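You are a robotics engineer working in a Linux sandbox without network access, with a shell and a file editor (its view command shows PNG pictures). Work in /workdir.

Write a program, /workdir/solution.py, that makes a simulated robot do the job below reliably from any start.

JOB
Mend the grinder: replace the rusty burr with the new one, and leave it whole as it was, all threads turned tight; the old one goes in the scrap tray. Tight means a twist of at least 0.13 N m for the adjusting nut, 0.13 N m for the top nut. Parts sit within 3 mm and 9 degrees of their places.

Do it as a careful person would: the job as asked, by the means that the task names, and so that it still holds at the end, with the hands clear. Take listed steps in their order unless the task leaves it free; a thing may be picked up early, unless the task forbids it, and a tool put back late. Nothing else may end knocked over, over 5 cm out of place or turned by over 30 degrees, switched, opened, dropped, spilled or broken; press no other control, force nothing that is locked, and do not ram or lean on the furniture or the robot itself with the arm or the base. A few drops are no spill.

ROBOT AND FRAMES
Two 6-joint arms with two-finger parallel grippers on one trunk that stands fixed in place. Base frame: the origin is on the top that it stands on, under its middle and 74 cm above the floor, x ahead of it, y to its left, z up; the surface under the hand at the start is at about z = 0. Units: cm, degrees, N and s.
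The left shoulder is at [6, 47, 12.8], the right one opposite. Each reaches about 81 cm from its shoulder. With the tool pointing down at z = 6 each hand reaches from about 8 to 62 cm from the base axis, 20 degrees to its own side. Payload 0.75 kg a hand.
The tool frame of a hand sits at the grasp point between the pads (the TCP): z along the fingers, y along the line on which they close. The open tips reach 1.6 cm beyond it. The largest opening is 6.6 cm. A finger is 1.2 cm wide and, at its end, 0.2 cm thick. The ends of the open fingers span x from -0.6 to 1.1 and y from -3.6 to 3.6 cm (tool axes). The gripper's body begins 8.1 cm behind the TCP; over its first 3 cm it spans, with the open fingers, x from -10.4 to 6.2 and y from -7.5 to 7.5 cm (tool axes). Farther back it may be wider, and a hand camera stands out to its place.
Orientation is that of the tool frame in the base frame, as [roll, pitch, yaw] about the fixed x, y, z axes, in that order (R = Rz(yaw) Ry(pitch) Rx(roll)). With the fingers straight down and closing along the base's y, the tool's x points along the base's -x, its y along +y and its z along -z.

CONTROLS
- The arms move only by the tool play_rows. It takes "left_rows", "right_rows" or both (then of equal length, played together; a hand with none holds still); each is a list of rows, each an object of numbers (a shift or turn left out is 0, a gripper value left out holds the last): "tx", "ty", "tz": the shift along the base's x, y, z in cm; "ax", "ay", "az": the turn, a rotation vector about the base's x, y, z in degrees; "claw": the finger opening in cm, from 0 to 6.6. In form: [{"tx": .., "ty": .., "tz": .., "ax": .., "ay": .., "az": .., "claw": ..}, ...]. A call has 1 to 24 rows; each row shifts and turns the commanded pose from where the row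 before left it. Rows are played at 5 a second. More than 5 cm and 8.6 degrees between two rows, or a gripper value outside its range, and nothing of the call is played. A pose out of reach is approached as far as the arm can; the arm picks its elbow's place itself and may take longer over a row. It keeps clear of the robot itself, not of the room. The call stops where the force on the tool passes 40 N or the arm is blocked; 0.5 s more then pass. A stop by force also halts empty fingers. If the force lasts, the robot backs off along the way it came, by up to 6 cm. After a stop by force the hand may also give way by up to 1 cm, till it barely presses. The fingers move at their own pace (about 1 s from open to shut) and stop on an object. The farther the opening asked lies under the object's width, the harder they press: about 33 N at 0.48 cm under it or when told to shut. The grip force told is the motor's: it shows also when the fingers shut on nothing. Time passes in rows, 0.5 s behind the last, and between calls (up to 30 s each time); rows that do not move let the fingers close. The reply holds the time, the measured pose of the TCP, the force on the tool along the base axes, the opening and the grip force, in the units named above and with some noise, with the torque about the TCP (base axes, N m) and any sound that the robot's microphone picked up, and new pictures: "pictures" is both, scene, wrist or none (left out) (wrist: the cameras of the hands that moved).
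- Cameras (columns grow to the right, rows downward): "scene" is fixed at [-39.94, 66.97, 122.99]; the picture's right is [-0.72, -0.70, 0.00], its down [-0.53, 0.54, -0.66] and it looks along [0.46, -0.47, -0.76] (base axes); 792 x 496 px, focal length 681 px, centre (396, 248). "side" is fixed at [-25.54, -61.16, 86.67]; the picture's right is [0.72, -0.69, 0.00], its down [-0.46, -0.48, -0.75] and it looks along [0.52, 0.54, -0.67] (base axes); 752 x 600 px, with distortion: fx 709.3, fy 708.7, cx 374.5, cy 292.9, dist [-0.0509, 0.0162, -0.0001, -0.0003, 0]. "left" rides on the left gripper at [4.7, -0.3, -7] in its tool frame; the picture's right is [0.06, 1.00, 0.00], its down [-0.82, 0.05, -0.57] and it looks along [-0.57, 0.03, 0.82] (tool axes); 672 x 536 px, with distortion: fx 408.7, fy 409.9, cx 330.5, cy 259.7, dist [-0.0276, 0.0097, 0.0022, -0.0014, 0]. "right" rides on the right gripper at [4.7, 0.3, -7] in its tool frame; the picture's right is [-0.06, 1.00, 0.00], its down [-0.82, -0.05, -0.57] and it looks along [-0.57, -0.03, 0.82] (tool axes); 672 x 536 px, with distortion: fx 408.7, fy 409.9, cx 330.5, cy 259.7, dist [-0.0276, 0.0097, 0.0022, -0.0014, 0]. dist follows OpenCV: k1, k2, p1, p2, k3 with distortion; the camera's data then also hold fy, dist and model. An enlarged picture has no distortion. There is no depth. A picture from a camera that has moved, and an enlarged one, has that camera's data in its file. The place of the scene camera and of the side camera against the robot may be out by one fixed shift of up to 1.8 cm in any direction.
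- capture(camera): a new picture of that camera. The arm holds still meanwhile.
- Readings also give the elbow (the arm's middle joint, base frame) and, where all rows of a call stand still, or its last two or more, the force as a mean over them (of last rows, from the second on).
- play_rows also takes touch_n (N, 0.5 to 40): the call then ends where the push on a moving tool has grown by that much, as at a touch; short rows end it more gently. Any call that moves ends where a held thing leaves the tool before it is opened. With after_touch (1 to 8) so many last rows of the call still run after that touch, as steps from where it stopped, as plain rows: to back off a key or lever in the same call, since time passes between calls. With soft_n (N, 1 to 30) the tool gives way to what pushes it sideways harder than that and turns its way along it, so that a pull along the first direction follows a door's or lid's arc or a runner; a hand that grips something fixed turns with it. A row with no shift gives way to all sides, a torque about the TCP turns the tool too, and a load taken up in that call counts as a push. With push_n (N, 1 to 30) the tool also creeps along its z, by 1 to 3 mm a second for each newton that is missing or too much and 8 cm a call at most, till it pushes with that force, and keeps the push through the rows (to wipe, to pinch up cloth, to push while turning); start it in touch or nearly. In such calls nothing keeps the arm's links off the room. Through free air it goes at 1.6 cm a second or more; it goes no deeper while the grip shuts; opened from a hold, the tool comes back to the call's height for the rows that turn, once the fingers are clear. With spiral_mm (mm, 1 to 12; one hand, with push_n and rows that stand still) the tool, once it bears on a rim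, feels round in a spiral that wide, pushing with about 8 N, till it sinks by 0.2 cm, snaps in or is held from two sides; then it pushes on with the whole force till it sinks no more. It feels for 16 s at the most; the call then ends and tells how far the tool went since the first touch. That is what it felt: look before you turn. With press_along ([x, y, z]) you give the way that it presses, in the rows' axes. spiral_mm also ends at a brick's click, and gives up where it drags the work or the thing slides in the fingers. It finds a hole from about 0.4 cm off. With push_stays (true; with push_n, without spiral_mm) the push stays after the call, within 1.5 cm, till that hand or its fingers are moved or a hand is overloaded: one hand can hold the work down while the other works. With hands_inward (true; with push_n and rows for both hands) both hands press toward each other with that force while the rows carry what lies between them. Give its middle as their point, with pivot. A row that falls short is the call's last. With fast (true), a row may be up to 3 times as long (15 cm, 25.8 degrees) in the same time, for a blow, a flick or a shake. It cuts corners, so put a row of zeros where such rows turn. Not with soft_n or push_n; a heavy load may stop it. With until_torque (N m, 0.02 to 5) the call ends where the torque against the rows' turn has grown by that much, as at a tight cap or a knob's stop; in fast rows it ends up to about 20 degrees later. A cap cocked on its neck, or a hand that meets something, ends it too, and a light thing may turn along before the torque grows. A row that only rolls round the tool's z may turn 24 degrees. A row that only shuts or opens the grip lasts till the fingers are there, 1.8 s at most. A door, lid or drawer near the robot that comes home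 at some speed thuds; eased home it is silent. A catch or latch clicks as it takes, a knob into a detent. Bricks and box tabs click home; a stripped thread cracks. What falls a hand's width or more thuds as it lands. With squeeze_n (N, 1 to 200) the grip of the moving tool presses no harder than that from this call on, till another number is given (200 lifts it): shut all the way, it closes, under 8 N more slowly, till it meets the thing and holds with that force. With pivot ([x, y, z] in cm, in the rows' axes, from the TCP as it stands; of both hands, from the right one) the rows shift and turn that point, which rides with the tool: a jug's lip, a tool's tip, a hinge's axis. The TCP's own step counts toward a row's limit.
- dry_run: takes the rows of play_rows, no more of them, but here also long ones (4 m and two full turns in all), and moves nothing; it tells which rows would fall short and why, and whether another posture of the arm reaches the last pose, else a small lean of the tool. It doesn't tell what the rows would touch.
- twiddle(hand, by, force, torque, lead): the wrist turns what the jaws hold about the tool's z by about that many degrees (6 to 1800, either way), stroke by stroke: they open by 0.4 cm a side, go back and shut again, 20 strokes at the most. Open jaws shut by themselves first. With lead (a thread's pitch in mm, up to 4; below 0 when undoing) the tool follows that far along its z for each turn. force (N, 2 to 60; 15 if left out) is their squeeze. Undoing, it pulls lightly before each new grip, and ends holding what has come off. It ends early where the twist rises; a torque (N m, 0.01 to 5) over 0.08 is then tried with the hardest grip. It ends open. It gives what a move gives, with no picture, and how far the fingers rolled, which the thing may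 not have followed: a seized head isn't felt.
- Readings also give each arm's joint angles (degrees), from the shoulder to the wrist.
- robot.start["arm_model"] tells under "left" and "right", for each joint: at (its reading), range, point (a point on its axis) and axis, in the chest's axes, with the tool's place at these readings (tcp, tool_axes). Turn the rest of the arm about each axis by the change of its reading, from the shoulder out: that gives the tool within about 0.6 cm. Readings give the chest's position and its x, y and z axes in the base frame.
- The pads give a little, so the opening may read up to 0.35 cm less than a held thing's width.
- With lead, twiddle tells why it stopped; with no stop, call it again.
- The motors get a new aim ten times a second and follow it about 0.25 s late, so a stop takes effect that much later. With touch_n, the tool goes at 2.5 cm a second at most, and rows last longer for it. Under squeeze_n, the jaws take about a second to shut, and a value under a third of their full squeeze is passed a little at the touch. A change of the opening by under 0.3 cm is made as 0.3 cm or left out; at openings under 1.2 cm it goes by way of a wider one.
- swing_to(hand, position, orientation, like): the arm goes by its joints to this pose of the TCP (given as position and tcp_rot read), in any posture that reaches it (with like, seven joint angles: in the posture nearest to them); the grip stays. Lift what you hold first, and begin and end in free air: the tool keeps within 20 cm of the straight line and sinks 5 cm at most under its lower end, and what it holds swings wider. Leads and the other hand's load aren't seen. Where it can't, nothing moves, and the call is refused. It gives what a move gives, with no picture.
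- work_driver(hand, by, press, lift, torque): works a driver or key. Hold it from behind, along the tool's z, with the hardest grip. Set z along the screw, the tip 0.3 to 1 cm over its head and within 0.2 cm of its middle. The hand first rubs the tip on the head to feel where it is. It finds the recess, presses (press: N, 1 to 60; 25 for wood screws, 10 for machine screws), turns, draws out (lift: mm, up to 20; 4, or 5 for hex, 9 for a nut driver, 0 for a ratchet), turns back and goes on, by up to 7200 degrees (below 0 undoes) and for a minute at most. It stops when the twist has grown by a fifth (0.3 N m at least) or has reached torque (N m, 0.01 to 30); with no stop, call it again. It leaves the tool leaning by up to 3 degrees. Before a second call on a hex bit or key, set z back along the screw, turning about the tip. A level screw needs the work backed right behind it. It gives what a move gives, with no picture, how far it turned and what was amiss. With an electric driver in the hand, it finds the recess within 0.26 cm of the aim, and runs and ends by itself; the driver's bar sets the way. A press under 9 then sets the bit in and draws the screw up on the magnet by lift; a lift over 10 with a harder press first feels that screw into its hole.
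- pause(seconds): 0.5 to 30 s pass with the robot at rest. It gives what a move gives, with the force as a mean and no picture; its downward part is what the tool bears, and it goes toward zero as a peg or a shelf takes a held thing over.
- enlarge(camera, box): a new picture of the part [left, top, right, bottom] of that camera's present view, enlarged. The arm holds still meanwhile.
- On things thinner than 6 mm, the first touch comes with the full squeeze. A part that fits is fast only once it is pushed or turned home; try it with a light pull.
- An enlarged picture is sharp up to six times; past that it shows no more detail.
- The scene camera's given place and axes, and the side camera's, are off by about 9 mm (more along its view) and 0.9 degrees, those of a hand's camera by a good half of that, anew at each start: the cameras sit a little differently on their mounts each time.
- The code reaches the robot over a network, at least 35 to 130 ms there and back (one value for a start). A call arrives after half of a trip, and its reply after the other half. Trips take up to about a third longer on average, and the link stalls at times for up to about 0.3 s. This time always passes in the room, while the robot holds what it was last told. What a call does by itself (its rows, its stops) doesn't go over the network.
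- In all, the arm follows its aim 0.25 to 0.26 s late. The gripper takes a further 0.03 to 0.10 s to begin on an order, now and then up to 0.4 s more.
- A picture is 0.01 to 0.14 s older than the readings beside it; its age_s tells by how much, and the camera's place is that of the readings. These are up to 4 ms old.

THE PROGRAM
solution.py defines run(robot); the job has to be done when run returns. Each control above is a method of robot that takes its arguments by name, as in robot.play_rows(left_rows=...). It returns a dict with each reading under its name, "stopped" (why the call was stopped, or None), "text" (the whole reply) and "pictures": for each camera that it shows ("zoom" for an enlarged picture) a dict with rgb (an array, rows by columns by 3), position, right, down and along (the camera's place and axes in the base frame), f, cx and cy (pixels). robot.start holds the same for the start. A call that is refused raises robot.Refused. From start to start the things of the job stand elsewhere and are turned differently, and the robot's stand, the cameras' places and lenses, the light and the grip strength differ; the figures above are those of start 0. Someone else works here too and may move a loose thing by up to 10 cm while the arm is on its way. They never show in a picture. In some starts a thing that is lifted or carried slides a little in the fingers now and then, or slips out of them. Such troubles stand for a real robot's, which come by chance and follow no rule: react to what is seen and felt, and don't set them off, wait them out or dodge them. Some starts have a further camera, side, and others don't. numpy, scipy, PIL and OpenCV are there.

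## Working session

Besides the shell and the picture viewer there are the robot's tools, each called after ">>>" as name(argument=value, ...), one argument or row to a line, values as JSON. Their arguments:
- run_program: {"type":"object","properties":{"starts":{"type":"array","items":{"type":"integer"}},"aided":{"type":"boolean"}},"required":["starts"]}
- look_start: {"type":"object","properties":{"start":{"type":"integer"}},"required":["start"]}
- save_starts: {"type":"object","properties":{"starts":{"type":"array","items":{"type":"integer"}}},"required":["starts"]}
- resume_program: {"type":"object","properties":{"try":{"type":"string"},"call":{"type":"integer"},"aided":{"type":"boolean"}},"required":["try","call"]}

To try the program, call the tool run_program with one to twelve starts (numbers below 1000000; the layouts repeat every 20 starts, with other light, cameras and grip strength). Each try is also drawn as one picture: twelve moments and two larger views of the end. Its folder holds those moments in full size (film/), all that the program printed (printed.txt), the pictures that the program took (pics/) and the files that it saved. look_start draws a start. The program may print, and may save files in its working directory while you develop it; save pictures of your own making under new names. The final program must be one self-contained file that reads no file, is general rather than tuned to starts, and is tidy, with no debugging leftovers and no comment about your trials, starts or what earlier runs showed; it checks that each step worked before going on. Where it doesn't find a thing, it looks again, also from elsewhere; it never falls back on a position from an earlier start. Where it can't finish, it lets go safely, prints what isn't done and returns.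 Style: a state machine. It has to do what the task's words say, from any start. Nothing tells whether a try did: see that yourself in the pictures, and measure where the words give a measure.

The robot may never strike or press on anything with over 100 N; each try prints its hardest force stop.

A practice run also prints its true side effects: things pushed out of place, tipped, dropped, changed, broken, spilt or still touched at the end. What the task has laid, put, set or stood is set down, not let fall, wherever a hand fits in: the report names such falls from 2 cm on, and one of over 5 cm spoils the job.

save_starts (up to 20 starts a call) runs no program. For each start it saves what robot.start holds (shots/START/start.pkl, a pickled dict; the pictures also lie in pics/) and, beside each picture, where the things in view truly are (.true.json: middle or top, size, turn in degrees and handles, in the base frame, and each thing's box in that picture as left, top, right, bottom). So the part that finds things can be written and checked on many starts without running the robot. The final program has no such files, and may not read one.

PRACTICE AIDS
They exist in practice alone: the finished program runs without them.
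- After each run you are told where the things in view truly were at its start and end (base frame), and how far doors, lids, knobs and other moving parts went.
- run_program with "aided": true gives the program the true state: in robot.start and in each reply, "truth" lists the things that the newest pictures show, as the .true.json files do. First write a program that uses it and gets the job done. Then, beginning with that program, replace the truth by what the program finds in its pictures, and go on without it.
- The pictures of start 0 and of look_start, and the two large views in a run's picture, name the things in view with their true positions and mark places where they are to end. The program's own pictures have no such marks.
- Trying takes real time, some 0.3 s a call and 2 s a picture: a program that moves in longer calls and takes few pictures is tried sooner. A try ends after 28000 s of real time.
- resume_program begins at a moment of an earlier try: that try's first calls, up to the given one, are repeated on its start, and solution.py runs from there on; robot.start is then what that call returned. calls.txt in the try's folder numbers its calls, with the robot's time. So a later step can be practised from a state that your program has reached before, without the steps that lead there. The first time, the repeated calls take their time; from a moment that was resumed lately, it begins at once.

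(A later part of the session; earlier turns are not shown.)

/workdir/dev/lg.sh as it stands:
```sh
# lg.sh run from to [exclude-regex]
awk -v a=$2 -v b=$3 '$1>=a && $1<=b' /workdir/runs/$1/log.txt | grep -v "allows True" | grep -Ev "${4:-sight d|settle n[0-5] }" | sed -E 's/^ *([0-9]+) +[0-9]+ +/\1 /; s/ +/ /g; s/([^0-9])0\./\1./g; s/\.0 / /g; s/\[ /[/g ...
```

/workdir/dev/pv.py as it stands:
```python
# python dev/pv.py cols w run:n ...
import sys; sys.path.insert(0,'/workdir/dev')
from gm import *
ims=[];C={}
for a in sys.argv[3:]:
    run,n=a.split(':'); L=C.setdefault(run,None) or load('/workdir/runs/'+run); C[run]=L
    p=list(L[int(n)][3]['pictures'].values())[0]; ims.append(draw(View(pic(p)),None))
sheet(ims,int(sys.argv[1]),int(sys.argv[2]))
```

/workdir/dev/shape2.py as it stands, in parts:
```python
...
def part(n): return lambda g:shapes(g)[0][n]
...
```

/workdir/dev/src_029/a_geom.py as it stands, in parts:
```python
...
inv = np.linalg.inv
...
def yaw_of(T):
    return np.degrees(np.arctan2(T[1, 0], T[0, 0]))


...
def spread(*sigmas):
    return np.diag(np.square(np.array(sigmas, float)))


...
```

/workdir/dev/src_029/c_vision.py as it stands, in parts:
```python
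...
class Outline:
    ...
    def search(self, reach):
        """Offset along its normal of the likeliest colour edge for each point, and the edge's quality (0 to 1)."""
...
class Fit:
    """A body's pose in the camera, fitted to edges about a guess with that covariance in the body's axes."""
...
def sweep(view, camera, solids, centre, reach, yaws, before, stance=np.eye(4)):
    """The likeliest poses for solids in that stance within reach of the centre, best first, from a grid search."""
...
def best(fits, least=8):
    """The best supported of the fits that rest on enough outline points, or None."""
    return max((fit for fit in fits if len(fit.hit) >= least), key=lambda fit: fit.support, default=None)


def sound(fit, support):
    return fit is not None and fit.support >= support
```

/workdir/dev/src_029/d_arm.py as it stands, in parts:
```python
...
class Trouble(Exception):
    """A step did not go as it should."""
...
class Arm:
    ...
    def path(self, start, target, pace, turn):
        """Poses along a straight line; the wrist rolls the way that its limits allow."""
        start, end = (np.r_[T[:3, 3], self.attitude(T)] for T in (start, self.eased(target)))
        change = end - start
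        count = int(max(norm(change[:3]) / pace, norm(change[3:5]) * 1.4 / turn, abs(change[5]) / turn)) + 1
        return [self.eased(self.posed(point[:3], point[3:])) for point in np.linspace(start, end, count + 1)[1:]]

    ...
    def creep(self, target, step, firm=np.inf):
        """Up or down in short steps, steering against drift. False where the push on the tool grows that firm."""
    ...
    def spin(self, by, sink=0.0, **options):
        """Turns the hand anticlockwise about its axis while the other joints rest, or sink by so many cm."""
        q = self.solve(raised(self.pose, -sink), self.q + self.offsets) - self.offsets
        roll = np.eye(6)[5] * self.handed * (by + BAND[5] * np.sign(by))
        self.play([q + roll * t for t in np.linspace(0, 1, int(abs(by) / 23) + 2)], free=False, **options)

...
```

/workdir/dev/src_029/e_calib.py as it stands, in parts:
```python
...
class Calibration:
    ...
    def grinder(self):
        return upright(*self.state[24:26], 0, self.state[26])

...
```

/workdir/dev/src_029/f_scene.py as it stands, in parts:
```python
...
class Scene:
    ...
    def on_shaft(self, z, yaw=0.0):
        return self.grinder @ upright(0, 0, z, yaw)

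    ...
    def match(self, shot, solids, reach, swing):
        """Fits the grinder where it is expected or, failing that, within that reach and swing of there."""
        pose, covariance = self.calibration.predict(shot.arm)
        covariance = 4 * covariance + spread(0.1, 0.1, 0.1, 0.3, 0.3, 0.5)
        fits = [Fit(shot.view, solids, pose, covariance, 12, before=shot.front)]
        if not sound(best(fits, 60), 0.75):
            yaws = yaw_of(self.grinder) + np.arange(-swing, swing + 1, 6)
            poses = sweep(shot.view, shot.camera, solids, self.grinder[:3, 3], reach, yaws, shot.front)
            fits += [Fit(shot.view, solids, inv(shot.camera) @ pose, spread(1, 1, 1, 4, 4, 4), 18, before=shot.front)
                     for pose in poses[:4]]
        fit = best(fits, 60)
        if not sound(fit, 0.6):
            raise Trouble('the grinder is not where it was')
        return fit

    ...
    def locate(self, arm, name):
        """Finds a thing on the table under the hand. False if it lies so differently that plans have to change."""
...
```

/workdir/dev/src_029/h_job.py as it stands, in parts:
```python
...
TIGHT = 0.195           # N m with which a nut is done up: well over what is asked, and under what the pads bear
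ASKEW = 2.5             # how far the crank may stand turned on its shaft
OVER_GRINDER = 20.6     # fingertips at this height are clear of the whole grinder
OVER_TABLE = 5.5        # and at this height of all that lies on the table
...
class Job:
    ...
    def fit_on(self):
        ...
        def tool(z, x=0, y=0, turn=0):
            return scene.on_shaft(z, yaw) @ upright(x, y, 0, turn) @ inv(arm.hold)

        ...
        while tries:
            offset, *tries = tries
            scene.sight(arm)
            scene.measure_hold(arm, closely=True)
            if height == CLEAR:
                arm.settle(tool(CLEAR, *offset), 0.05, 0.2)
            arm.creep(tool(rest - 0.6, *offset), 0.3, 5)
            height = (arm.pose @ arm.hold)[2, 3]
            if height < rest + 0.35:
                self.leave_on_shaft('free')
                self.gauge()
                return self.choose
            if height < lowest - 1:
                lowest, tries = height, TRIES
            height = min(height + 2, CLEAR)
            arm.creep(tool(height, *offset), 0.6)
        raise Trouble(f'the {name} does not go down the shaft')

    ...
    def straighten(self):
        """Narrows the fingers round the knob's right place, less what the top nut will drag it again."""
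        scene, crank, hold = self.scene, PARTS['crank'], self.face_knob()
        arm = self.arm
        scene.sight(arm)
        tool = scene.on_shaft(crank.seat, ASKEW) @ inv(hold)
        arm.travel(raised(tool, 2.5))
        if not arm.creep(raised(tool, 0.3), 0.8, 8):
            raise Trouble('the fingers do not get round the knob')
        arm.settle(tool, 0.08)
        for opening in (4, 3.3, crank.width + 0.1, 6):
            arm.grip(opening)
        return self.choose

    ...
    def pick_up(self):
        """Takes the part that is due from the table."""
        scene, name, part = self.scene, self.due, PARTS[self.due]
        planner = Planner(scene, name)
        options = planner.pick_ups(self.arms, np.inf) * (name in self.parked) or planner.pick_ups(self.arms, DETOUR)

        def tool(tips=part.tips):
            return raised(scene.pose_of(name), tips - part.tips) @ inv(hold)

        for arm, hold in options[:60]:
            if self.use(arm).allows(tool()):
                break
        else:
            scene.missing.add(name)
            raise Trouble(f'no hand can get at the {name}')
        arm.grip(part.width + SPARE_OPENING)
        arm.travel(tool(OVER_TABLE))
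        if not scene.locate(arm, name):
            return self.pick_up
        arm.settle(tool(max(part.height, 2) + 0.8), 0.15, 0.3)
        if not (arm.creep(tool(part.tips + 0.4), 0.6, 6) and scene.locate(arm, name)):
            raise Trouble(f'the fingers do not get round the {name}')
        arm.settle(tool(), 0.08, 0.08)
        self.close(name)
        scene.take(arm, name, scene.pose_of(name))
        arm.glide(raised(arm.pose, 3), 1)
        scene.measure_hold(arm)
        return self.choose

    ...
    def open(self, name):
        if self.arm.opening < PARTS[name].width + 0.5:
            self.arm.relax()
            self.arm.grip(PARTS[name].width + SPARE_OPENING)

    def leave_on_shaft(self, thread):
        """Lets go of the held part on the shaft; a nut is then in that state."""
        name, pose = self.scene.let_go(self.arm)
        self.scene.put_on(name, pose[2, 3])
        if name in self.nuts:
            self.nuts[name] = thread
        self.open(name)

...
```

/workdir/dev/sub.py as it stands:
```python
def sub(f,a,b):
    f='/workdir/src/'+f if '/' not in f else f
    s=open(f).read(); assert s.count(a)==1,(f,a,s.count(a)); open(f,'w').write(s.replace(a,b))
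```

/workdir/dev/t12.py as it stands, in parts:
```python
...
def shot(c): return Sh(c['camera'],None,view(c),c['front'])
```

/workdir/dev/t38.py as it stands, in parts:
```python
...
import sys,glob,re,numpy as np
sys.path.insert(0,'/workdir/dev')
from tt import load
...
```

```bash
cd /workdir && W=170 bash dev/lg.sh 029_start409 878 915 'allows'; echo; W=170 bash dev/lg.sh 029_start406 748 800 'allows|settle'
```

```text
880 sight d[-.01 . .02 .14 -.06 .21] .94/249 .94/249
880 gauge adj 14.04 T[[18.8, 16.4] z14 y-164 t0] .78/162 .78/162
880 -- screw_on left grinder [18.74 16.29 223.04] T[[18.6, 16.6] z y-137 t0] 
880 == pick_up collar
886 spot collar r2 .9870967741935484 roll None [1.99 19.98 .16] y-136 t d[-. .02 .06 .33] T[[1.9, 20.0] z y-136 t0] .99/85
888 settle n2 [.14 .2 .51] 
892 creep to 1.10 [.04 .18 .41] Fz 2 2 1 2 Fxy [-.5 -.6] 
893 spot collar r2 0 roll None [1.99 19.98 .16] y-136 t d[-. -. . .] T[[-4.5, 17.7] z y-135 t0] -
893 spot collar r12 .9548387096774194 roll None [-4.45 17.77 .14] y-135 t d[6.17 -2.88 -.02 1.45] T[[-4.5, 17.7] z y-135 t0] .95/95
893 -- pick_up left Trouble('the fingers do not get round the collar') grinder [18.74 16.29 223.04] T[[18.6, 16.6] z y-137 t0] 
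893 == recover adj

748 sight d[.04 .03 .02 .02 -.06 .05] .88/199 .88/199
748 gauge cover 10.33 T[[26.2, 5.4] z10.3 y-76 t0] .94/211 .94/211
748 -- fit_on left grinder [26.17 5.54 281.81] T[[26.0, 5.3] z y-78 t0] 
748 == pick_up adj
754 spot adj r2 .9122807017543859 roll None [18.03 21.88 .01] y-89 t d[-. .06 . 2.18] T[[18.2, 21.7] z y-106 t0] .91/124
759 creep to 1.02 [.08 .09 .24] Fz 2 1 1 2 Fxy [-.1 .5] 
760 spot adj r2 .7620481927710844 roll None [18.05 21.86 .05] y-88 t d[.02 .01 .04 .48] T[[18.2, 21.7] z y-106 t0] .76/185
765 close w4.03 g33 F[-.2 -.1 1.2] roll 5 
766 hold d[. . . -. -. -.] on [-17.54 -4.5 3.02] y-10 t.2 T[[18.2, 21.7] z y-101 t0] 
766 -- pick_up left Trouble('the adj is not held as it should be') grinder [26.17 5.54 281.81] T[[26.0, 5.3] z y-78 t0] 
766 == recover adj
788 creep to 22.77 [.07 .13 .31] Fz -3 -4 -2 -3 -2 -3 -3 -2 -3 -3 -2 -2 -1 -2 -2 -2 -2 -2 -2 -2 Fxy [.1 .2] 
788 -- recover left grinder [26.17 5.54 281.81] T[[26.0, 5.3] z y-78 t0] 
788 == take_stock cover
792 sight d[-.08 .03 -.02 -.05 .1 .04] .86/130 .86/130
793 sight d[-.03 .02 -.01 -.03 .03 .02] .84/128 .84/128
793 gauge cover 10.30 T[[26.2, 5.4] z10.3 y-76 t0] .93/136 .93/136
793 -- take_stock left grinder [26.21 5.6 281.84] T[[26.0, 5.3] z y-78 t0] 
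793 == search cover
798 spot adj r4 0 roll 0 [18.17 21.79 .] y-88 t d[. . . -.] T[[18.2, 21.7] z y-101 t0] -
799 spot adj r4 0 roll 0 [18.17 21.79 .] y-88 t d[. . . -.] T[[18.2, 21.7] z y-101 t0] -
800 spot adj r4 0 roll 0 [18.17 21.79 .] y-88 t d[. . . -.] T[[18.2, 21.7] z y-101 t0] -
```

```bash
cd /workdir && W=170 bash dev/lg.sh 029_start406 793 835 'settle'; echo; W=170 bash dev/lg.sh 029_start406 1095 1135 'settle|allows'; echo;  W=170 bash dev/lg.sh 029_start408 600 650 'allows|settle'; echo;  W=170 bash dev/lg.sh 029_start408 895 945 'allows|settle'; sed -n '/^def best/,/^def sweep/p' src/c_vision.py
```

```text
793 sight d[-.03 .02 -.01 -.03 .03 .02] .84/128 .84/128
793 gauge cover 10.30 T[[26.2, 5.4] z10.3 y-76 t0] .93/136 .93/136
793 -- take_stock left grinder [26.21 5.6 281.84] T[[26.0, 5.3] z y-78 t0] 
793 == search cover
798 spot adj r4 0 roll 0 [18.17 21.79 .] y-88 t d[. . . -.] T[[18.2, 21.7] z y-101 t0] -
799 spot adj r4 0 roll 0 [18.17 21.79 .] y-88 t d[. . . -.] T[[18.2, 21.7] z y-101 t0] -
800 spot adj r4 0 roll 0 [18.17 21.79 .] y-88 t d[. . . -.] T[[18.2, 21.7] z y-101 t0] -
801 spot adj r4 0 roll 0 [18.17 21.79 .] y-88 t d[. . . -.] T[[18.2, 21.7] z y-101 t0] -
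805 spot adj r4 .9941860465116279 roll 0 [18.15 21.73 -.01] y-88 t d[.06 -.02 -.01 .59] T[[18.2, 21.7] z y-101 t0] .99/93
805 -- search left grinder [26.21 5.6 281.84] T[[26.0, 5.3] z y-78 t0] 
805 == pick_up adj
810 spot adj r2 .7672413793103449 roll 0 [18.09 21.76 .08] y-86 t d[-.03 -.06 .09 1.86] T[[18.2, 21.7] z y-101 t0] .77/124
815 creep to 1.15 [.07 .02 .86] Fz 2 2 2 2 Fxy [-.2 -.5] 
816 spot adj r2 .7469879518072289 roll 0 [18.08 21.76 .08] y-84 t d[. -.01 . 1.77] T[[18.2, 21.7] z y-101 t0] .75/185
819 close w4.12 g33 F[-.8 .8 .6] roll -34 
821 hold d[.08 -. .01 .07 -.18 -.35] on [-17.29 -4.63 3.11] y-6 t.7 T[[18.3, 21.5] z3 y-101 t1] .78/164
821 -- pick_up left grinder [26.21 5.6 281.84] T[[26.0, 5.3] z y-78 t0] 
821 == fit_on adj
826 sight d[.07 -.09 .03 -. -.04 -.4] .93/182 .93/182
827 hold d[. . -.02 .15 .01 .04] on [-.3 -5.24 20.74] y30 t.8 T[[21.1, 4.6] z20.7 y-68 t1] .78/164
832 sight d[.01 -.01 -. .07 -. .45] .96/154 .96/154
834 hold! d[-.01 -. .02 -.02 -.11 .07] on [.02 -.01 19.07] y29 t.3 T[[26.2, 5.4] z19 y-69 t0] .79/164 .72/423

1097 creep False to 15.09 [.03 .59 .38] Fz 0 1 2 1 2 2 1 1 2 1 1 2 2 3 9 Fxy [.5 -1.6] 
1100 sight d[-.02 -.03 -.03 .04 -.01 -.19] .80/340 .80/340
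1100 gauge collar 15.13 T[[26.5, 5.5] z15.1 y-77 t0] .98/98 .98/98
1100 -- fit_on left grinder [26.32 5.66 283.28] T[[26.1, 5.5] z y-77 t0] 
1100 == pick_up crank
1106 spot crank r2 0 roll None [10.04 17.75 .02] y-89 t d[. . . .] T[[15.5, 18.0] z y-77 t0] .05/106
1106 spot crank r12 0 roll None [10.04 17.75 .02] y-89 t d[. . . .] T[[15.5, 18.0] z y-77 t0] .14/105
1106 -- pick_up left Trouble('the crank is not where it was') grinder [26.32 5.66 283.28] T[[26.1, 5.5] z y-77 t0] 
1106 == recover collar
1126 creep to 22.38 [.08 .52 1.36] Fz -3 -2 -2 -3 -3 -2 -2 -3 -2 -2 -1 -2 -3 -2 -2 -2 -2 -2 Fxy [.4 -2.] 
1126 -- recover left grinder [26.32 5.66 283.28] T[[26.1, 5.5] z y-77 t0] 
1126 == take_stock collar
1130 sight d[. .02 -.01 .01 -.08 -.07] .95/263 .95/263
1131 sight d[-.04 -.01 -.02 -. -.03 -.04] .95/262 .95/262
1131 gauge collar 15.20 T[[26.5, 5.5] z15.1 y-77 t0] .95/36 .95/36
1131 -- take_stock left grinder [26.35 5.71 283.17] T[[26.1, 5.5] z y-77 t0] 
1131 == search collar

600 creep to 14.67 [.05 .22 .22] Fz 4 3 2 3 2 2 1 2 1 Fxy [1.3 2.1] 
601 sight d[.05 . -.01 .01 . .15] .91/148 .91/148
601 gauge cover 10.60 T[[34.0, -4.0] z10.3 y-86 t4] .51/202 .91/187
611 close w3.07 g33 F[-.4 1.7 .7] roll -2 
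613 creep to 11.20 [.02 .2 .15] Fz -2 -4 Fxy [. -.1] 
614 rise -.04 T[[33.7, -4.1] z y-86 t0] T[[34.0, -4.0] z10.8 y-86 t4] .95/109
620 creep to 14.38 [.03 .25 .24] Fz -3 -4 -4 -3 -3 -4 Fxy [-4. -6.4] 
621 rise  T[[33.7, -4.1] z y-86 t0] T[[34.0, -4.0] z14 y-86 t4] .10/134
626 creep to 17.15 [.06 .28 .23] Fz -4 -4 -5 -4 -4 Fxy [-3.7 -6.5] 
627 rise  T[[33.7, -4.1] z y-86 t0] T[[33.9, -4.0] z16.7 y-86 t4] .03/120
632 creep to 19.94 [.04 .34 .41] Fz -2 -4 -4 -4 -6 Fxy [-4.8 -6.3] 
633 rise  T[[33.7, -4.1] z y-86 t0] T[[34.0, -4.0] z19.5 y-86 t4] .09/119
634 hold d[-.25 .07 -.04 .82 3.82 -1.1] on [-.26 .03 19.91] y-1 t4.1 T[[34.0, -4.0] z19.5 y-86 t4] .93/213
634 -- lift_off right grinder [34.62 -3.84 275.77] T[[33.7, -4.1] z y-86 t0] 
634 == park cover
639 hold d[.24 -.08 -.7 -.49 -2.86 1.53] on [13.42 16.01 4.03] y-4 t2 T[[51.1, -16.1] z3.9 y-91 t2] .57/208 .98/210

895 sight d[-.08 .01 .04 .07 .04 .03] .92/192 .92/192
895 gauge cover 10.30 T[[33.9, -4.2] z10.3 y-87 t0] .94/208 .94/208
895 -- fit_on right grinder [34.56 -3.87 275.48] T[[33.7, -4.1] z y-86 t0] 
895 == pick_up adj
901 spot adj r2 .933649289099526 roll None [39.83 -32.04 -.07] y-88 t d[.02 -.17 .01 .69] T[[38.9, -32.4] z y-120 t0] .93/114
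907 creep to 1.01 [.01 .02 .37] Fz 2 2 1 2 Fxy [.7 .3] 
908 spot adj r2 0 roll None [39.83 -32.04 -.07] y-88 t d[. . . .] T[[34.7, -35.6] z y-119 t0] -
908 spot adj r12 0 roll None [39.83 -32.04 -.07] y-88 t d[. . . .] T[[34.7, -35.6] z y-119 t0] .18/103
908 -- pick_up right Trouble('the adj is not where it was') grinder [34.56 -3.87 275.48] T[[33.7, -4.1] z y-86 t0] 
908 == recover cover
933 creep to 22.00 [.03 .91 1.53] Fz -3 -3 -2 -3 -4 -2 -4 -3 -3 -2 -2 -3 -4 -2 -3 -3 -2 -2 -3 -2 -2 -3 -2 Fxy [1.3 .7] 
933 -- recover right grinder [34.56 -3.87 275.48] T[[33.7, -4.1] z y-86 t0] 
933 == take_stock cover
937 sight d[-.02 .01 .06 .01 .04 -.03] .96/157 .96/157
938 sight d[.01 -. . -.02 -.01 -.] .97/155 .97/155
938 gauge cover 10.27 T[[33.9, -4.2] z10.3 y-87 t0] .98/133 .98/133
938 -- take_stock right grinder [34.59 -3.83 275.4] T[[33.7, -4.1] z y-86 t0] 
938 == search cover
943 spot adj r4 1 roll 0 [35.85 -35.35 -.05] y-89 t d[3.18 -4.09 -.05 -.47] T[[34.7, -35.6] z y-119 t0] 1.00/96
943 -- search right grinder [34.59 -3.83 275.4] T[[33.7, -4.1] z y-86 t0] 
943 == pick_up adj
def best(fits, least=8):
    """The best supported of the fits that rest on enough outline points, or None."""
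    return max((fit for fit in fits if len(fit.hit) >= least), key=lambda fit: fit.support, default=None)


def sound(fit, support):
    return fit is not None and fit.support >= support
```

```bash
cd /workdir && python dev/pv.py 2 560 029_start408:550 029_start408:554 029_start406:797 029_start406:798
```

```text
(no output)
```

View /workdir/v/a.jpg

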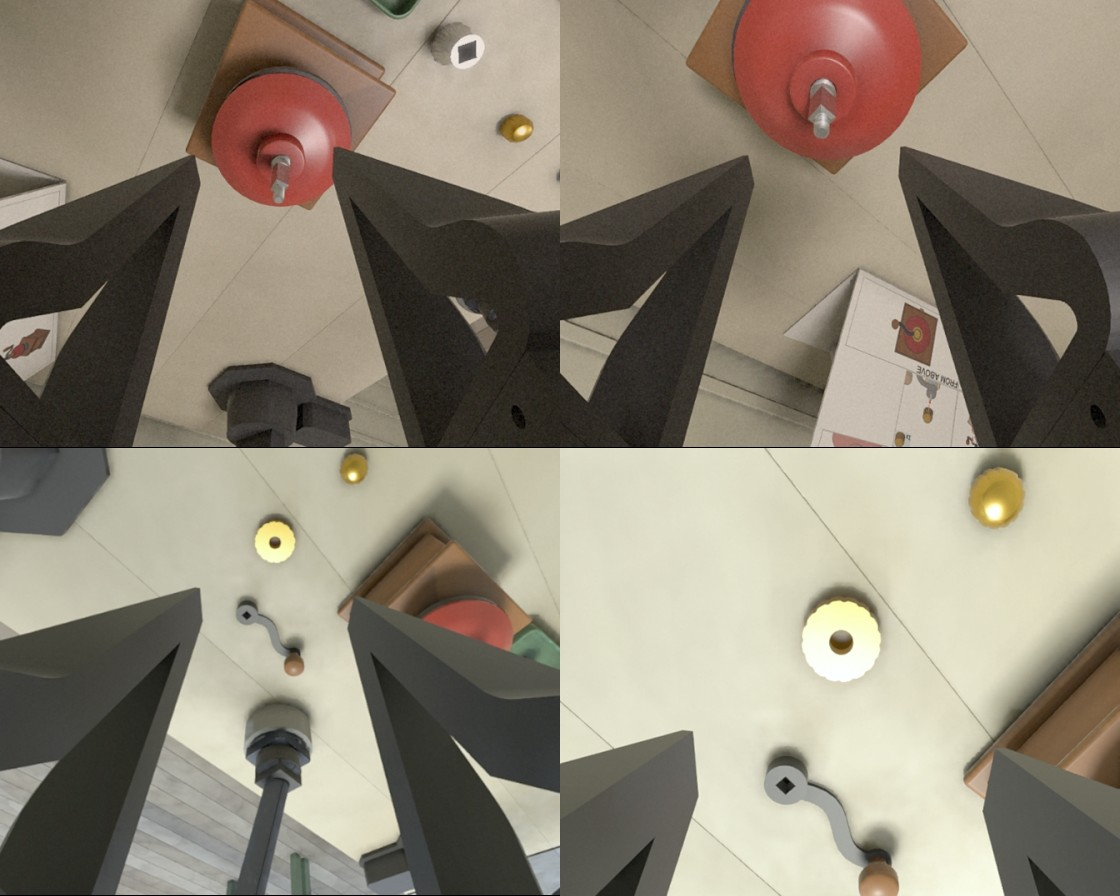

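```bash
cd /workdir && for r in runs/029_*; do echo -n "${r: -3}: $(grep -h "crank_turn" $r/log.txt | awk '{print $4}' | tr '\n' ' ') | "; done; echo; python - <<'E'
import glob,re,collections
D=collections.defaultdict(list); S=collections.defaultdict(list)
for f in glob.glob('runs/02[679]_*/log.txt'):
    L=open(f).read().split('\n')
    for a,b in zip(L,L[1:]):
        m=re.search(r'gauge ([a-z ]+) True ([\d.]+)',a)
        if m and '-- fit_on' in b: D[m.group(1)].append(float(m.group(2)))
        if m and '-- take_stock' in b: S[m.group(1)].append(float(m.group(2)))
for k,v in D.items(): print(k,len(v),sorted(v)[:2],sorted(v)[-4:])
for k,v in S.items(): print('stock',k,sorted(v))
E
grep -h " cal " runs/029_*/log.txt | sed -E 's/.*\] //' | awk 'NF>1' | tr '\n' ';' | cut -c1-1200
```

```text
300: -5.3 0.9  | 400: -5.9 -0.4  | 402: -5.8 -1.6  | 406: -7.2 -2.8 -1.4  | 407: -5.5 -1.4  | 408: -6.9 -0.5  | 409: -5.8 -0.8  | 411: -7.0 -3.6 0.9  | 413: -5.8 -0.6  | 415: -6.0 -0.8  | 417: -5.4 0.8  | 419: -5.9 -0.6  | 
burr 35 [8.2, 8.21] [8.26, 8.26, 8.26, 8.26]
cover 35 [10.23, 10.3] [10.33, 10.33, 10.33, 10.34]
adjusting nut 35 [14.99, 14.99] [15.11, 15.11, 15.12, 15.12]
collar 35 [15.03, 15.08] [15.17, 15.17, 15.17, 15.18]
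crank 34 [16.09, 16.1] [16.18, 16.18, 16.18, 16.19]
top nut 34 [17.82, 17.84] [17.96, 17.96, 17.96, 17.98]
stock cover [10.2, 10.21, 10.26, 10.27, 10.3, 10.98, 11.06]
stock adjusting nut [13.96, 14.01, 14.02, 14.04, 14.1, 14.26, 14.36, 14.39, 14.42, 14.45, 14.46, 14.57, 14.65, 14.8, 14.81, 14.94, 15.02, 15.03, 15.11]
stock collar [15.14, 15.15, 15.15, 15.17, 15.2, 15.33, 15.36]
stock rusty burr [8.24]
stock top nut [17.62]
stock crank [16.03, 16.05, 16.05, 16.06, 16.07, 16.07, 16.08, 16.08, 16.1, 16.1, 16.1, 16.1, 16.1, 16.11, 16.11, 16.12, 16.12, 16.12, 16.12, 16.13]
0.34/293 0.83/297;0.85/335 0.85/335;0.82/294 0.82/294;0.29/297 0.94/284;0.88/265 0.88/265;0.88/354 0.88/354;0.32/289 0.84/297;0.86/328 0.86/328;0.84/290 0.84/290;0.27/291 0.94/287;0.90/286 0.90/286;0.87/363 0.87/363;0.85/267 0.85/267;0.85/296 0.85/296;0.83/318 0.83/318;0.93/273 0.93/273;0.92/306 0.92/306;0.85/331 0.85/331;0.84/279 0.84/279;0.82/341 0.82/341;0.84/316 0.84/316;0.47/280 0.91/279;0.90/254 0.90/254;0.88/352 0.88/352;0.58/289 0.77/299;0.84/336 0.84/336;0.90/327 0.90/327;0.93/271 0.93/271;0.90/301 0.90/301;0.83/286 0.83/286;0.33/259 0.95/273;0.95/331 0.95/331;0.92/329 0.92/329;0.34/273 0.83/285;0.89/335 0.89/335;0.78/278 0.78/278;0.21/254 0.90/263;0.88/308 0.88/308;0.92/312 0.92/312;0.89/272 0.89/272;0.94/304 0.94/304;0.75/306 0.75/309;0.57/291 0.87/300;0.80/352 0.80/352;0.86/344 0.86/344;0.93/273 0.93/273;0.94/305 0.94/305;0.72/326 0.72/326;0.29/279 0.94/279;0.89/312 0.89/312;0.93/287 0.93/287;0.76/288 0.76/288;0.87/356 0.87/356;0.84/293 0.84/293;0.66/268 0.90/266;0.86/277 0.86/277;0.91/315 0.91/315;0.87/279 0.87/279;0.93/289 0.93/289;0.82/339 0.82/339;0.66/249 0.97/237;0.92/312 0.92/312;0.94/275 0.94/275;0.93/292 0.93/292;0.95/324 0.95/324;0.91/286 0.91/286;0.88/299 0.8
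```

```bash
cd /workdir && cat > /tmp/p4.py <<'E'
import sys; sys.path.insert(0,'/workdir/dev')
from sub import sub
sub('h_job.py',"ASKEW = 2.5             # how far the crank may stand turned on its shaft\n",
"ASKEW = 3.0             # how far the crank may stand turned on its shaft\nDRAG = 3.5              # how far the top nut takes the crank and the collar along as it comes tight\n")
sub('h_job.py',"scene.on_shaft(crank.seat, ASKEW)","scene.on_shaft(crank.seat, DRAG)")
sub('h_job.py','''            if height < rest + 0.35:
                self.leave_on_shaft('free')
''','''            if height < rest + 0.35:
                if name == 'collar':
                    arm.spin(DRAG - offset[2])
                self.leave_on_shaft('free')
''')
sub('h_job.py','''        if not (arm.creep(tool(part.tips + 0.4), 0.6, 6) and scene.locate(arm, name)):
            raise Trouble(f'the fingers do not get round the {name}')
''','''        if not arm.creep(tool(part.tips + 0.4), 0.6, 6):
            raise Trouble(f'the fingers do not get round the {name}')
        if not scene.locate(arm, name):
            raise Trouble(f'the {name} has moved')
''')
sub('f_scene.py','''        fits = [Fit(shot.view, solids, pose, covariance, 12, before=shot.front)]
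        if not sound(best(fits, 60), 0.75):
            yaws = yaw_of(self.grinder) + np.arange(-swing, swing + 1, 6)
            poses = sweep(shot.view, shot.camera, solids, self.grinder[:3, 3], reach, yaws, shot.front)
            fits += [Fit(shot.view, solids, inv(shot.camera) @ pose, spread(1, 1, 1, 4, 4, 4), 18, before=shot.front)
                     for pose in poses[:4]]
        fit = best(fits, 60)
''','''        fit = best([Fit(shot.view, solids, pose, covariance, 12, before=shot.front)], 60)
        any_turn = swing >= 45
        if any_turn or not sound(fit, 0.75):
            yaws = yaw_of(self.grinder) + np.arange(-swing, swing + 1, 6)
            guesses = sweep(shot.view, shot.camera, solids, self.grinder[:3, 3], reach, yaws, shot.front)
            moved = best((Fit(shot.view, solids, inv(shot.camera) @ guess, spread(1, 1, 1, 4, 4, 4), 18,
                              before=shot.front) for guess in guesses[:4]), 60)
            doubt = 0 if any_turn or moved is None else abs(yaw_of(inv(pose) @ moved.pose)) / 250
            fit = moved if fit is None or sound(moved, fit.support + doubt) else fit
''')
sub('f_scene.py','''        """Fits the grinder where it is expected or, failing that, within that reach and swing of there."""
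''','''        """Fits the grinder where it is expected or, failing that, within that reach and swing of there.

        Its round parts fit at any turn, so the farther it seems to have turned, the more support that takes."""
''')
E
python /tmp/p4.py && cat src/c_vision.py src/e_calib.py; head -12 src/a_geom.py; ls src
```

```text
# ---------------------------------------------------------------- outline tracking

def log_colour(rgb):
    """Brightness and two hue channels; shading and colour cast only add to them."""
    r, g, b = np.moveaxis(np.log(np.asarray(rgb, np.float32) + 10), -1, 0)
    return np.stack([(r + g + b) / 4, 1.6 * (r - g), 1.1 * (g - b)], -1)


class View:
    """An undistorted picture with its pinhole camera and the camera's pose as read."""

    def __init__(self, picture):
        rgb = np.ascontiguousarray(picture['rgb'])
        self.size = np.array(rgb.shape[1::-1])
        self.f = picture['f']
        self.centre = np.array([picture['cx'], picture['cy']]) - 0.5
        if 'dist' in picture:
            ideal = np.array([[self.f, 0, self.centre[0]], [0, self.f, self.centre[1]], [0, 0, 1]])
            real = ideal.copy()
            real[1, 1] = picture['fy']
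            maps = cv2.initUndistortRectifyMap(real, np.array(picture['dist'], float), None, ideal,
                                               rgb.shape[1::-1], cv2.CV_32FC1)
            rgb = cv2.remap(rgb, *maps, cv2.INTER_CUBIC, borderMode=cv2.BORDER_REPLICATE)
        self.rgb = rgb.astype(np.float32)
        u, _, v = np.linalg.svd(np.c_[picture['right'], picture['down'], picture['along']])
        self.read = np.eye(4)
        self.read[:3, :3] = u @ v
        self.read[:3, 3] = picture['position']
        self.levels = {}

    def project(self, points):
        """Pixels of points given in the camera's frame."""
        return self.f * points[..., :2] / np.maximum(points[..., 2:], 0.3) + self.centre

    def inside(self, pixels, margin=0):
        return np.all((pixels >= margin) & (pixels <= self.size - 1 - margin), -1)

    def sample(self, pixels):
        p = pixels.astype(np.float32)
        return cv2.remap(self.rgb, p[..., 0], p[..., 1], cv2.INTER_LINEAR, borderMode=cv2.BORDER_REPLICATE)

    def box_round(self, point, half):
        """A box of the picture's shape, half as high as that, round a point given in the camera's frame."""
        half = self.size * min(half / self.size[1], 0.5)
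        middle = np.clip(self.project(point), half, self.size - half)
        return [int(edge) for edge in (*(middle - half), *(middle + half))]

    def on_level(self, camera, pixels, z):
        """Where the rays through the pixels meet the level z, for that camera pose."""
        p = np.asarray(pixels, float)
        rays = np.concatenate([(p - self.centre) / self.f, np.ones_like(p[..., :1])], -1) @ camera[:3, :3].T
        return camera[:3, 3] + rays * (z - camera[2, 3]) / np.minimum(rays[..., 2:], -1e-3)

    def reduced(self, scale):
        """At that scale: the colours, less the cast that the table shows, and the edges across eight directions."""
        if scale not in self.levels:
            small = cv2.resize(self.rgb, None, fx=scale, fy=scale, interpolation=cv2.INTER_AREA)
            colour = cv2.GaussianBlur(log_colour(small).astype(np.float32), (0, 0), 0.9)
            down, right = np.gradient(colour, axis=(0, 1))
            total = np.hypot(norm(down, axis=2), norm(right, axis=2)) + 1e-6
            slopes = [norm(c * right + s * down, axis=2) for c, s in map(heading, np.arange(8) * 22.5)]
            edges = [cv2.dilate(d / (d + 0.02) * (d / total) ** 6, np.ones((2, 2))) for d in slopes]
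            casts = np.r_[(colour - log_colour(PAINT['table'])).reshape(-1, 3), np.zeros((1, 3))]
            cast = np.median(casts[norm(casts * (0.5, 1, 1), axis=1) < 0.3], 0)
            self.levels = {scale: (colour - cast, np.array(edges, np.float32))}
        return self.levels[scale]


def back_to_front(shape, pose):
    """The solids of a body with that pose in the camera. Its level faces do not show from the side."""
    elevation = -pose[:3, 2] @ pose[:3, 3] / norm(pose[:3, 3])
    shown = [solid for solid in shape if np.ptp(solid.points[:, 2]) or not -0.2 < elevation < 0.5]
    return shown if elevation > 0 else shown[::-1]


class Outline:
    """Points on the visible outlines of bodies, each given as (solids, pose in the camera), back to front."""

    def __init__(self, view, bodies, traced=None, spacing=5.0):
        solids = [(b, solid) for b, body in enumerate(bodies) for solid in back_to_front(*body)]
        layers = np.zeros(view.size[::-1], np.uint8)
        samples = []
        for k, (b, solid) in enumerate(solids):
            seen = apply(bodies[b][1], solid.points)
            pixels = view.project(seen)
            hull = cv2.convexHull(pixels.astype(np.float32), returnPoints=False)[:, 0]
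            cv2.fillConvexPoly(layers, np.round(pixels[hull] * 8).astype(np.int32), k + 1, shift=3)
            if not solid.weight or (traced is not None and b not in traced):
                continue
            after = np.roll(hull, -1)
            along = pixels[after] - pixels[hull]
            length = norm(along, axis=1) + 1e-9
            ends = np.cumsum(length)
            arc = np.arange(spacing / 2, ends[-1], spacing)
            e = np.searchsorted(ends, arc)
            i, j, t = hull[e], after[e], 1 - (ends[e] - arc) / length[e]
            at = pixels[i] + t[:, None] * along[e]
            t = t * seen[i, 2] / (t * seen[i, 2] + (1 - t) * seen[j, 2])
            points = solid.points[i] + t[:, None] * (solid.points[j] - solid.points[i])
            normal = np.c_[along[e, 1], -along[e, 0]] / length[e, None]
            samples.append(np.c_[np.full(len(e), k), points, at, normal, i, j, t][view.inside(at, 5)])
        rows = np.concatenate(samples) if samples else np.zeros((0, 11))
        own, at, normal = rows[:, 0].astype(int) + 1, rows[:, 4:6], rows[:, 6:8]

        def layer(offset):
            p = np.clip(np.round(at + offset * normal).astype(int), 0, view.size - 1)
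            return layers[p[:, 1], p[:, 0]]

        paints = log_colour([PAINT['table']] + [PAINT[s.paint] for _, s in solids])
        step = paints[layer(2.5)] - paints[own]
        crease = np.array([False] + [s.crease for _, s in solids])[own]
        keep = (layer(-1.5) <= own) & (layer(-3.5) <= own) & (layer(2.5) < own) & (layer(4) < own)
        keep &= crease | (norm(step, axis=1) > 0.05)
        own, rows = own[keep] - 1, rows[keep]
        self.view, self.layers, self.solids, self.rows = view, layers, solids, rows
        self.points, self.pixels, self.normal, self.step = rows[:, 1:4], rows[:, 4:6], rows[:, 6:8], step[keep]
        self.body = np.array([b for b, _ in solids])[own]
        self.weight = np.array([s.weight for _, s in solids], float)[own]
        self.paint = np.array([s.paint for _, s in solids])[own]

    def search(self, reach):
        """Offset along its normal of the likeliest colour edge for each point, and the edge's quality (0 to 1)."""
        count = len(self.pixels)
        if not count:
            return np.zeros(0), np.zeros(0)
        offsets = np.arange(-reach - 3, reach + 3.01, 0.5)
        line = self.pixels[:, None] + offsets[None, :, None] * self.normal[:, None]
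        tangent = self.normal[:, None, ::-1] * [1, -1]
        profile = np.mean([self.view.sample(line + s * tangent) for s in (-2, -1, 0, 1, 2)], 0)
        slope = ndimage.gaussian_filter1d(profile, 1.8, axis=1, order=1) * 2
        change = ndimage.gaussian_filter1d(log_colour(profile), 1.8, axis=1, order=1) * 2
        strength = norm(change, axis=2)
        size = norm(self.step, axis=1)
        agree = np.einsum('nkc,nc->nk', change, self.step) / (strength * size[:, None] + 1e-6)
        trust = np.clip(size / 0.7, 0, 1)[:, None]
        strength *= 1 - trust + trust * np.clip(0.25 + agree, 0, 1)
        strength *= self.view.inside(line, 1)
        score = np.sqrt(strength) * np.exp(-0.5 * (offsets / (1.2 * reach)) ** 2)
        peak = np.zeros(score.shape, bool)
        peak[:, 6:-6] = (strength[:, 6:-6] >= strength[:, 5:-7]) & (strength[:, 6:-6] > strength[:, 7:-5])
        best = np.clip(np.argmax(score * peak, 1), 6, len(offsets) - 7)
        n = np.arange(count)
        quality = np.clip((strength[n, best] - 0.012) / 0.04, 0, 1) * peak[n, best]
        window = best[:, None] + np.arange(-4, 5)
        ridge = np.einsum('nkc,nc->nk', slope[n[:, None], window], slope[n, best])
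        top = 1 + np.argmax(ridge[:, 1:-1], 1)
        a, b, c = (ridge[n, top + d] for d in (-1, 0, 1))
        fine = np.clip(0.5 * (a - c) / np.minimum(a - 2 * b + c, -1e-6), -1, 1)
        return offsets[best + top - 4] + 0.5 * fine, quality


class Fit:
    """A body's pose in the camera, fitted to edges about a guess with that covariance in the body's axes."""

    def __init__(self, view, solids, guess, covariance, reach, behind=(), before=()):
        prior = inv(covariance)
        self.view, self.solids, self.pose, self.support = view, solids, guess, 0.0
        self.outline, self.hit = None, np.zeros(0, bool)
        self.information = np.zeros((6, 6))
        state = np.zeros(6)
        reaches = [reach]
        while reaches[-1] > 3:
            reaches.append(max(3, reaches[-1] * 0.6))
        for reach in reaches + [2.5]:
            outline = Outline(view, [*behind, (solids, self.pose), *before], traced=[len(behind)])
            if len(outline.pixels) < 8:
                return
            offset, quality = outline.search(reach)
            target = outline.pixels + offset[:, None] * outline.normal

            def misfit(x):
                seen = view.project(apply(guess @ frame(x[:3], x[3:]), outline.points))
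                return np.sum((seen - target) * outline.normal, 1)

            slopes = jacobian(misfit, state)
            noise = max(1.5, reach / 2)
            for scale in np.array([0.6, 0.4, 0.3, 0.25, 0.2]) * reach:
                miss = misfit(state)
                weight = outline.weight * quality / (1 + (miss / scale) ** 2) / noise ** 2
                information = slopes.T @ (weight[:, None] * slopes)
                state = state - np.linalg.solve(information + prior, slopes.T @ (weight * miss) + prior @ state)
            self.pose = guess @ frame(state[:3], state[3:])
        self.outline, self.information = outline, information
        self.hit = (np.abs(misfit(state)) < 1.0 + view.f / 1000) & (quality > 0.2)
        self.support = float(np.average(self.hit, weights=outline.weight))

    @property
    def shown(self):
        """The share of the outline that nothing hides."""
        return len(self.hit) / (len(Outline(self.view, [(self.solids, self.pose)]).pixels) + 1)

    @property
    def tint(self):
        """How much of the hue of its paints the picture has inside the hindmost body: about 1, or about 0."""
        if self.outline is None:
            return 0.0
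        paints = [PAINT[solid.paint] for body, solid in self.outline.solids if body == 0]
        layers, table = self.outline.layers, log_colour(PAINT['table'])
        inside = (layers > 0) & (layers <= len(paints))
        seen = (log_colour(self.view.rgb[inside]) - table)[:, 1:]
        due = (log_colour(paints) - table)[layers[inside] - 1, 1:]
        return np.sum(seen * due + 0.025) / (np.sum(due * due + 0.025) + 1e-6)


def likeness(colour, paint):
    """From 0 for the table's colour to 1 for the paint's."""
    away, off = (norm((colour - log_colour(PAINT[name])) * (0.5, 1, 1), axis=-1) for name in ('table', paint))
    return away / (away + off + 0.05)


def sweep(view, camera, solids, centre, reach, yaws, before, stance=np.eye(4)):
    """The likeliest poses for solids in that stance within reach of the centre, best first, from a grid search."""
    to_camera, size = inv(camera), radius_of(solids)
    middle = (0, 0, np.mean([solid.points[:, 2].mean() for solid in placed(solids, stance)]))
    covered = Outline(view, before, traced=[]).layers > 0
    tile = reach / (2 * int(reach / (0.4 * abs(camera[2, 3] - centre[2] - middle[2])) + 0.5) + 1)
    tiles = []
    for anchor in lattice(centre[:2], reach - tile, 2 * tile):
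        seen = apply(to_camera, np.r_[anchor, centre[2]] + middle)
        if 3 < seen[2] < 65 and view.inside(view.project(seen), -10):
            tiles.append((2.0 ** -max(0, int(np.log2(size / 30 * view.f / seen[2]))), seen[2], anchor))
    found = []
    for scale, depth, anchor in sorted(tiles, key=lambda t: t[0]):
        colour, edges = view.reduced(scale)
        step = 2 * depth / (view.f * scale)
        shifts = lattice((0, 0), tile, step)
        for yaw in yaws:
            pose = upright(*anchor, centre[2], yaw) @ stance
            outline = Outline(view, [(solids, to_camera @ pose)], spacing=3 / scale)
            if len(outline.pixels) < 12:
                continue
            pixels = view.project(apply(to_camera @ pose, outline.points) + (shifts @ to_camera[:3, :2].T)[:, None])
            column, row = np.moveaxis(np.clip(pixels, 0, view.size - 1).astype(int), -1, 0)
            weight = outline.weight * (view.inside(pixels) & ~covered[row, column])
            limit = np.array(colour.shape[1::-1]) - 1
            on, within = (np.clip((pixels + 0.5) * scale - d * outline.normal, 0, limit).astype(int) for d in (0, 2))
            direction = np.round(np.degrees(np.arctan2(*outline.normal.T[::-1])) / 22.5).astype(int) % 8
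            score = edges[direction, on[..., 1], on[..., 0]]
            for paint in np.unique(outline.paint):
                own = outline.paint == paint
                score[:, own] += likeness(colour[within[:, own, 1], within[:, own, 0]], paint)
            score = (score * weight).sum(1) / np.maximum(weight.sum(1), 0.6 * outline.weight.sum())
            found.append((score.max(), shifted(pose, (*shifts[score.argmax()], 0))))
    poses = []
    for _, pose in sorted(found, key=lambda f: -f[0]):
        if all(norm(apply(pose, (size, 0, 0)) - apply(other, (size, 0, 0))) > size / 3 for other in poses):
            poses.append(pose)
    return poses


def light(colours):
    return likeness(colours, 'black') < 0.35


def off_table(colours):
    """How these colours differ from that of the table, which most of the light ones show."""
    return colours - np.median([log_colour(PAINT['table']), *colours[light(colours)]], 0)


def red_patches(view, camera, level):
    """The area and the middle of each red patch, taken to lie on that level."""
    colour = log_colour(cv2.GaussianBlur(view.rgb, (0, 0), 1.5))
    mask = (colour[..., 1] / 1.6 - colour[..., 2] / 1.1 > 0.3).astype(np.uint8)
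    count, labels = cv2.connectedComponents(cv2.morphologyEx(mask, cv2.MORPH_OPEN, np.ones((3, 3))))
    patches = []
    for label in range(1, count):
        hull = cv2.convexHull(np.argwhere(labels == label)[:, ::-1].astype(np.float32))[:, 0]
        patch = cv2.moments(view.on_level(camera, hull, level)[:, :2].astype(np.float32))
        patches += [(patch['m00'], np.array([patch['m10'], patch['m01']]) / patch['m00'])] if patch['m00'] > 1 else []
    return patches


def best(fits, least=8):
    """The best supported of the fits that rest on enough outline points, or None."""
    return max((fit for fit in fits if len(fit.hit) >= least), key=lambda fit: fit.support, default=None)


def sound(fit, support):
    return fit is not None and fit.support >= support


# ---------------------------------------------------------------- calibration

class Calibration:
    """Kalman filter over both arms' joint offsets and camera mounts and the grinder's place."""

    def __init__(self, arms):
        self.arms = arms
        self.mounts = [arm.mount for arm in arms]
        self.state = np.zeros(27)
        self.covariance = spread(*[1.2, 1.5, 2, 3, 2.5, 4, 0.05, 0.05, 0.06, 0.15, 0.15, 0.15] * 2, 2, 2, 10)
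        self.postures = [arm.q for arm in arms]

    @property
    def grinder(self):
        return upright(*self.state[24:26], 0, self.state[26])

    def place_grinder(self, pose, sigma):
        self.state[24:] = *pose[:2, 3], yaw_of(pose)
        self.covariance[24:], self.covariance[:, 24:] = 0, 0
        self.loosen(sigma, 4 * sigma)

    def loosen(self, shift, turn):
        """The grinder may have been moved by about that much."""
        self.covariance[24:, 24:] += spread(shift, shift, turn)

    def set_mount(self, arm, mount):
        self.mounts[self.arms.index(arm)] = arm.mount = mount

    def camera(self, arm, state):
        k = self.arms.index(arm)
        own = state[12 * k:12 * k + 12]
        return arm.forward(arm.q + own[:6]) @ self.mounts[k] @ frame(own[6:9], own[9:])

    def expected(self, arm, state):
        return inv(self.camera(arm, state)) @ upright(*state[24:26], 0, state[26])

    def predict(self, arm):
        """The grinder's pose in the arm's camera, and its covariance."""
        k = self.arms.index(arm)
        travel = np.minimum(np.abs(arm.q - self.postures[k]) / 30, 1)
        self.covariance[12 * k:12 * k + 6, 12 * k:12 * k + 6] += np.diag(0.03 ** 2 + 0.08 ** 2 * travel)
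        self.postures[k] = arm.q
        pose = self.expected(arm, self.state)
        slopes = jacobian(lambda x: twist_of(inv(pose) @ self.expected(arm, x)), self.state)
        return pose, slopes @ self.covariance @ slopes.T

    def update(self, arm, fit):
        weight = inv(np.eye(6) + fit.information @ spread(0.01, 0.01, 0.02, 0.05, 0.05, 0.1)) @ fit.information
        prior, state = inv(self.covariance), self.state.copy()

        def misfit(x):
            return twist_of(inv(fit.pose) @ self.expected(arm, x))

        for _ in range(2):
            slopes = jacobian(misfit, state)
            normal = prior + slopes.T @ weight @ slopes
            state -= np.linalg.solve(normal, prior @ (state - self.state) + slopes.T @ weight @ misfit(state))
        self.state, self.covariance = state, inv(normal)
        for k, each in enumerate(self.arms):
            own = state[12 * k:12 * k + 12]
            each.offsets, each.mount = own[:6], self.mounts[k] @ frame(own[6:9], own[9:])


from collections import namedtuple
from contextlib import suppress
from copy import copy
from typing import NamedTuple

import cv2
import numpy as np
from scipy import ndimage
from scipy.spatial import cKDTree
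from scipy.spatial.transform import Rotation

# ---------------------------------------------------------------- geometry (cm, degrees)
a_geom.py
b_model.py
c_vision.py
d_arm.py
e_calib.py
f_scene.py
g_plan.py
h_job.py
```

```bash
cd /workdir && grep -h "Trouble" runs/02[5679]_*/printed.txt | sed -E 's/(left|right)/X/g; s/row [0-9]+/row/; s/; the commanded.*//' | sort | uniq -c | sort -rn; W=170 bash dev/lg.sh 029_start407 238 275 'allows|settle|sight'
```

```text
     24 Trouble: the X arm did not get through (out of reach).
     21 Trouble: the crank is out of reach.
     17 Trouble: the burr is not where it was.
     15 Trouble: no hand can get at the burr.
     13 Trouble: the X arm did not get through (stopped in row (X hand): the torque grew by the amount asked
     11 Trouble: the X arm did not get through (stopped in row (X hand): the held thing X the tool
     10 Trouble: no hand can get at the top nut.
      7 Trouble: the fingers do not get round the top nut.
      4 Trouble: the X arm did not get through (stopped in row (X hand): the force on the tool passed its limit at 48 N (the readings are from after the stop)
      3 Trouble: the crank is not where it was.
      2 Trouble: the grinder is not where it was.
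      2 Trouble: the fingers do not get round the collar.
      2 Trouble: the fingers do not get round the burr.
      2 Trouble: the adjusting nut is not where it was.
      2 Trouble: the X arm did not get through (stopped in row (X hand): the force on the tool passed its limit at 54 N (the readings are from after the stop)
      2 Trouble: the X arm did not get through (stopped in row (X hand): the force on the tool passed its limit at 50 N (the readings are from after the stop)
      2 Trouble: the X arm did not get through (stopped in row (X hand): the force on the tool passed its limit at 44 N (the readings are from after the stop)
      2 Trouble: the X arm did not get through (stopped in row (X hand): the force on the tool passed its limit at 40 N (the readings are from after the stop)
      1 Trouble: the top nut is not where it was.
      1 Trouble: the fingers do not get round the crank.
      1 Trouble: the fingers do not get round the adjusting nut.
      1 Trouble: the crank is nowhere to be seen.
      1 Trouble: the collar does not go down the shaft.
      1 Trouble: the burr does not go down the shaft.
      1 Trouble: the adjusting nut is not held as it should be.
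      1 Trouble: the X arm did not get through (stopped in row (X hand): the force on the tool passed its limit at 63 N (the readings are from after the stop)
      1 Trouble: the X arm did not get through (stopped in row (X hand): the force on the tool passed its limit at 58 N (the readings are from after the stop)
      1 Trouble: the X arm did not get through (stopped in row (X hand): the force on the tool passed its limit at 49 N (the readings are from after the stop)
      1 Trouble: the X arm did not get through (stopped in row (X hand): the force on the tool passed its limit at 46 N (the readings are from after the stop)
      1 Trouble: the X arm did not get through (stopped in row (X hand): the force on the tool passed its limit at 45 N (the readings are from after the stop)
      1 Trouble: the X arm did not get through (stopped in row (X hand): the force on the tool passed its limit at 41 N (the readings are from after the stop)
      1 Trouble: something is in the way of the adjusting nut.
242 creep to 17.92 [.03 .15 .27] Fz -2 -2 -3 -3 -3 Fxy [-2.2 5.3] 
243 rise -.01 T[[16.4, 1.1] z y-131 t0] T[[16.7, .9] z17.9 y-131 t0] .90/235
247 creep to 19.78 [.08 .18 .53] Fz -0 -2 -3 -3 Fxy [-1. 6.] 
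248 rise -.01 T[[16.4, 1.1] z y-131 t0] T[[16.6, .9] z19.7 y-131 t0] .89/235
249 hold d[-.02 .02 -.05 -.25 .15 .56] on [.03 -.04 19.73] y0 t.4 T[[16.6, .9] z19.7 y-131 t0] .97/114
249 -- lift_off left grinder [17.13 .89 229.4] T[[16.4, 1.1] z y-131 t0] 
249 == park collar
253 -- park left Trouble('the left arm did not get through (stopped in row 5 (left hand): the held thing left the tool; the commanded pose is now the measured one)') grin
253 == recover collar
267 creep to 22.46 [.03 .44 1.14] Fz -2 -2 -3 -1 -2 -2 -2 -3 -3 -1 -2 -3 Fxy [.4 .5] 
267 -- recover left grinder [17.13 .89 229.4] T[[16.4, 1.1] z y-131 t0] 
267 == take_stock adj
272 gauge adj 14.02 T[[16.7, .9] z14 y-131 t0] .98/75 .98/75
272 -- take_stock left grinder [17.03 .89 229.53] T[[16.4, 1.1] z y-131 t0] 
272 == search adj
```

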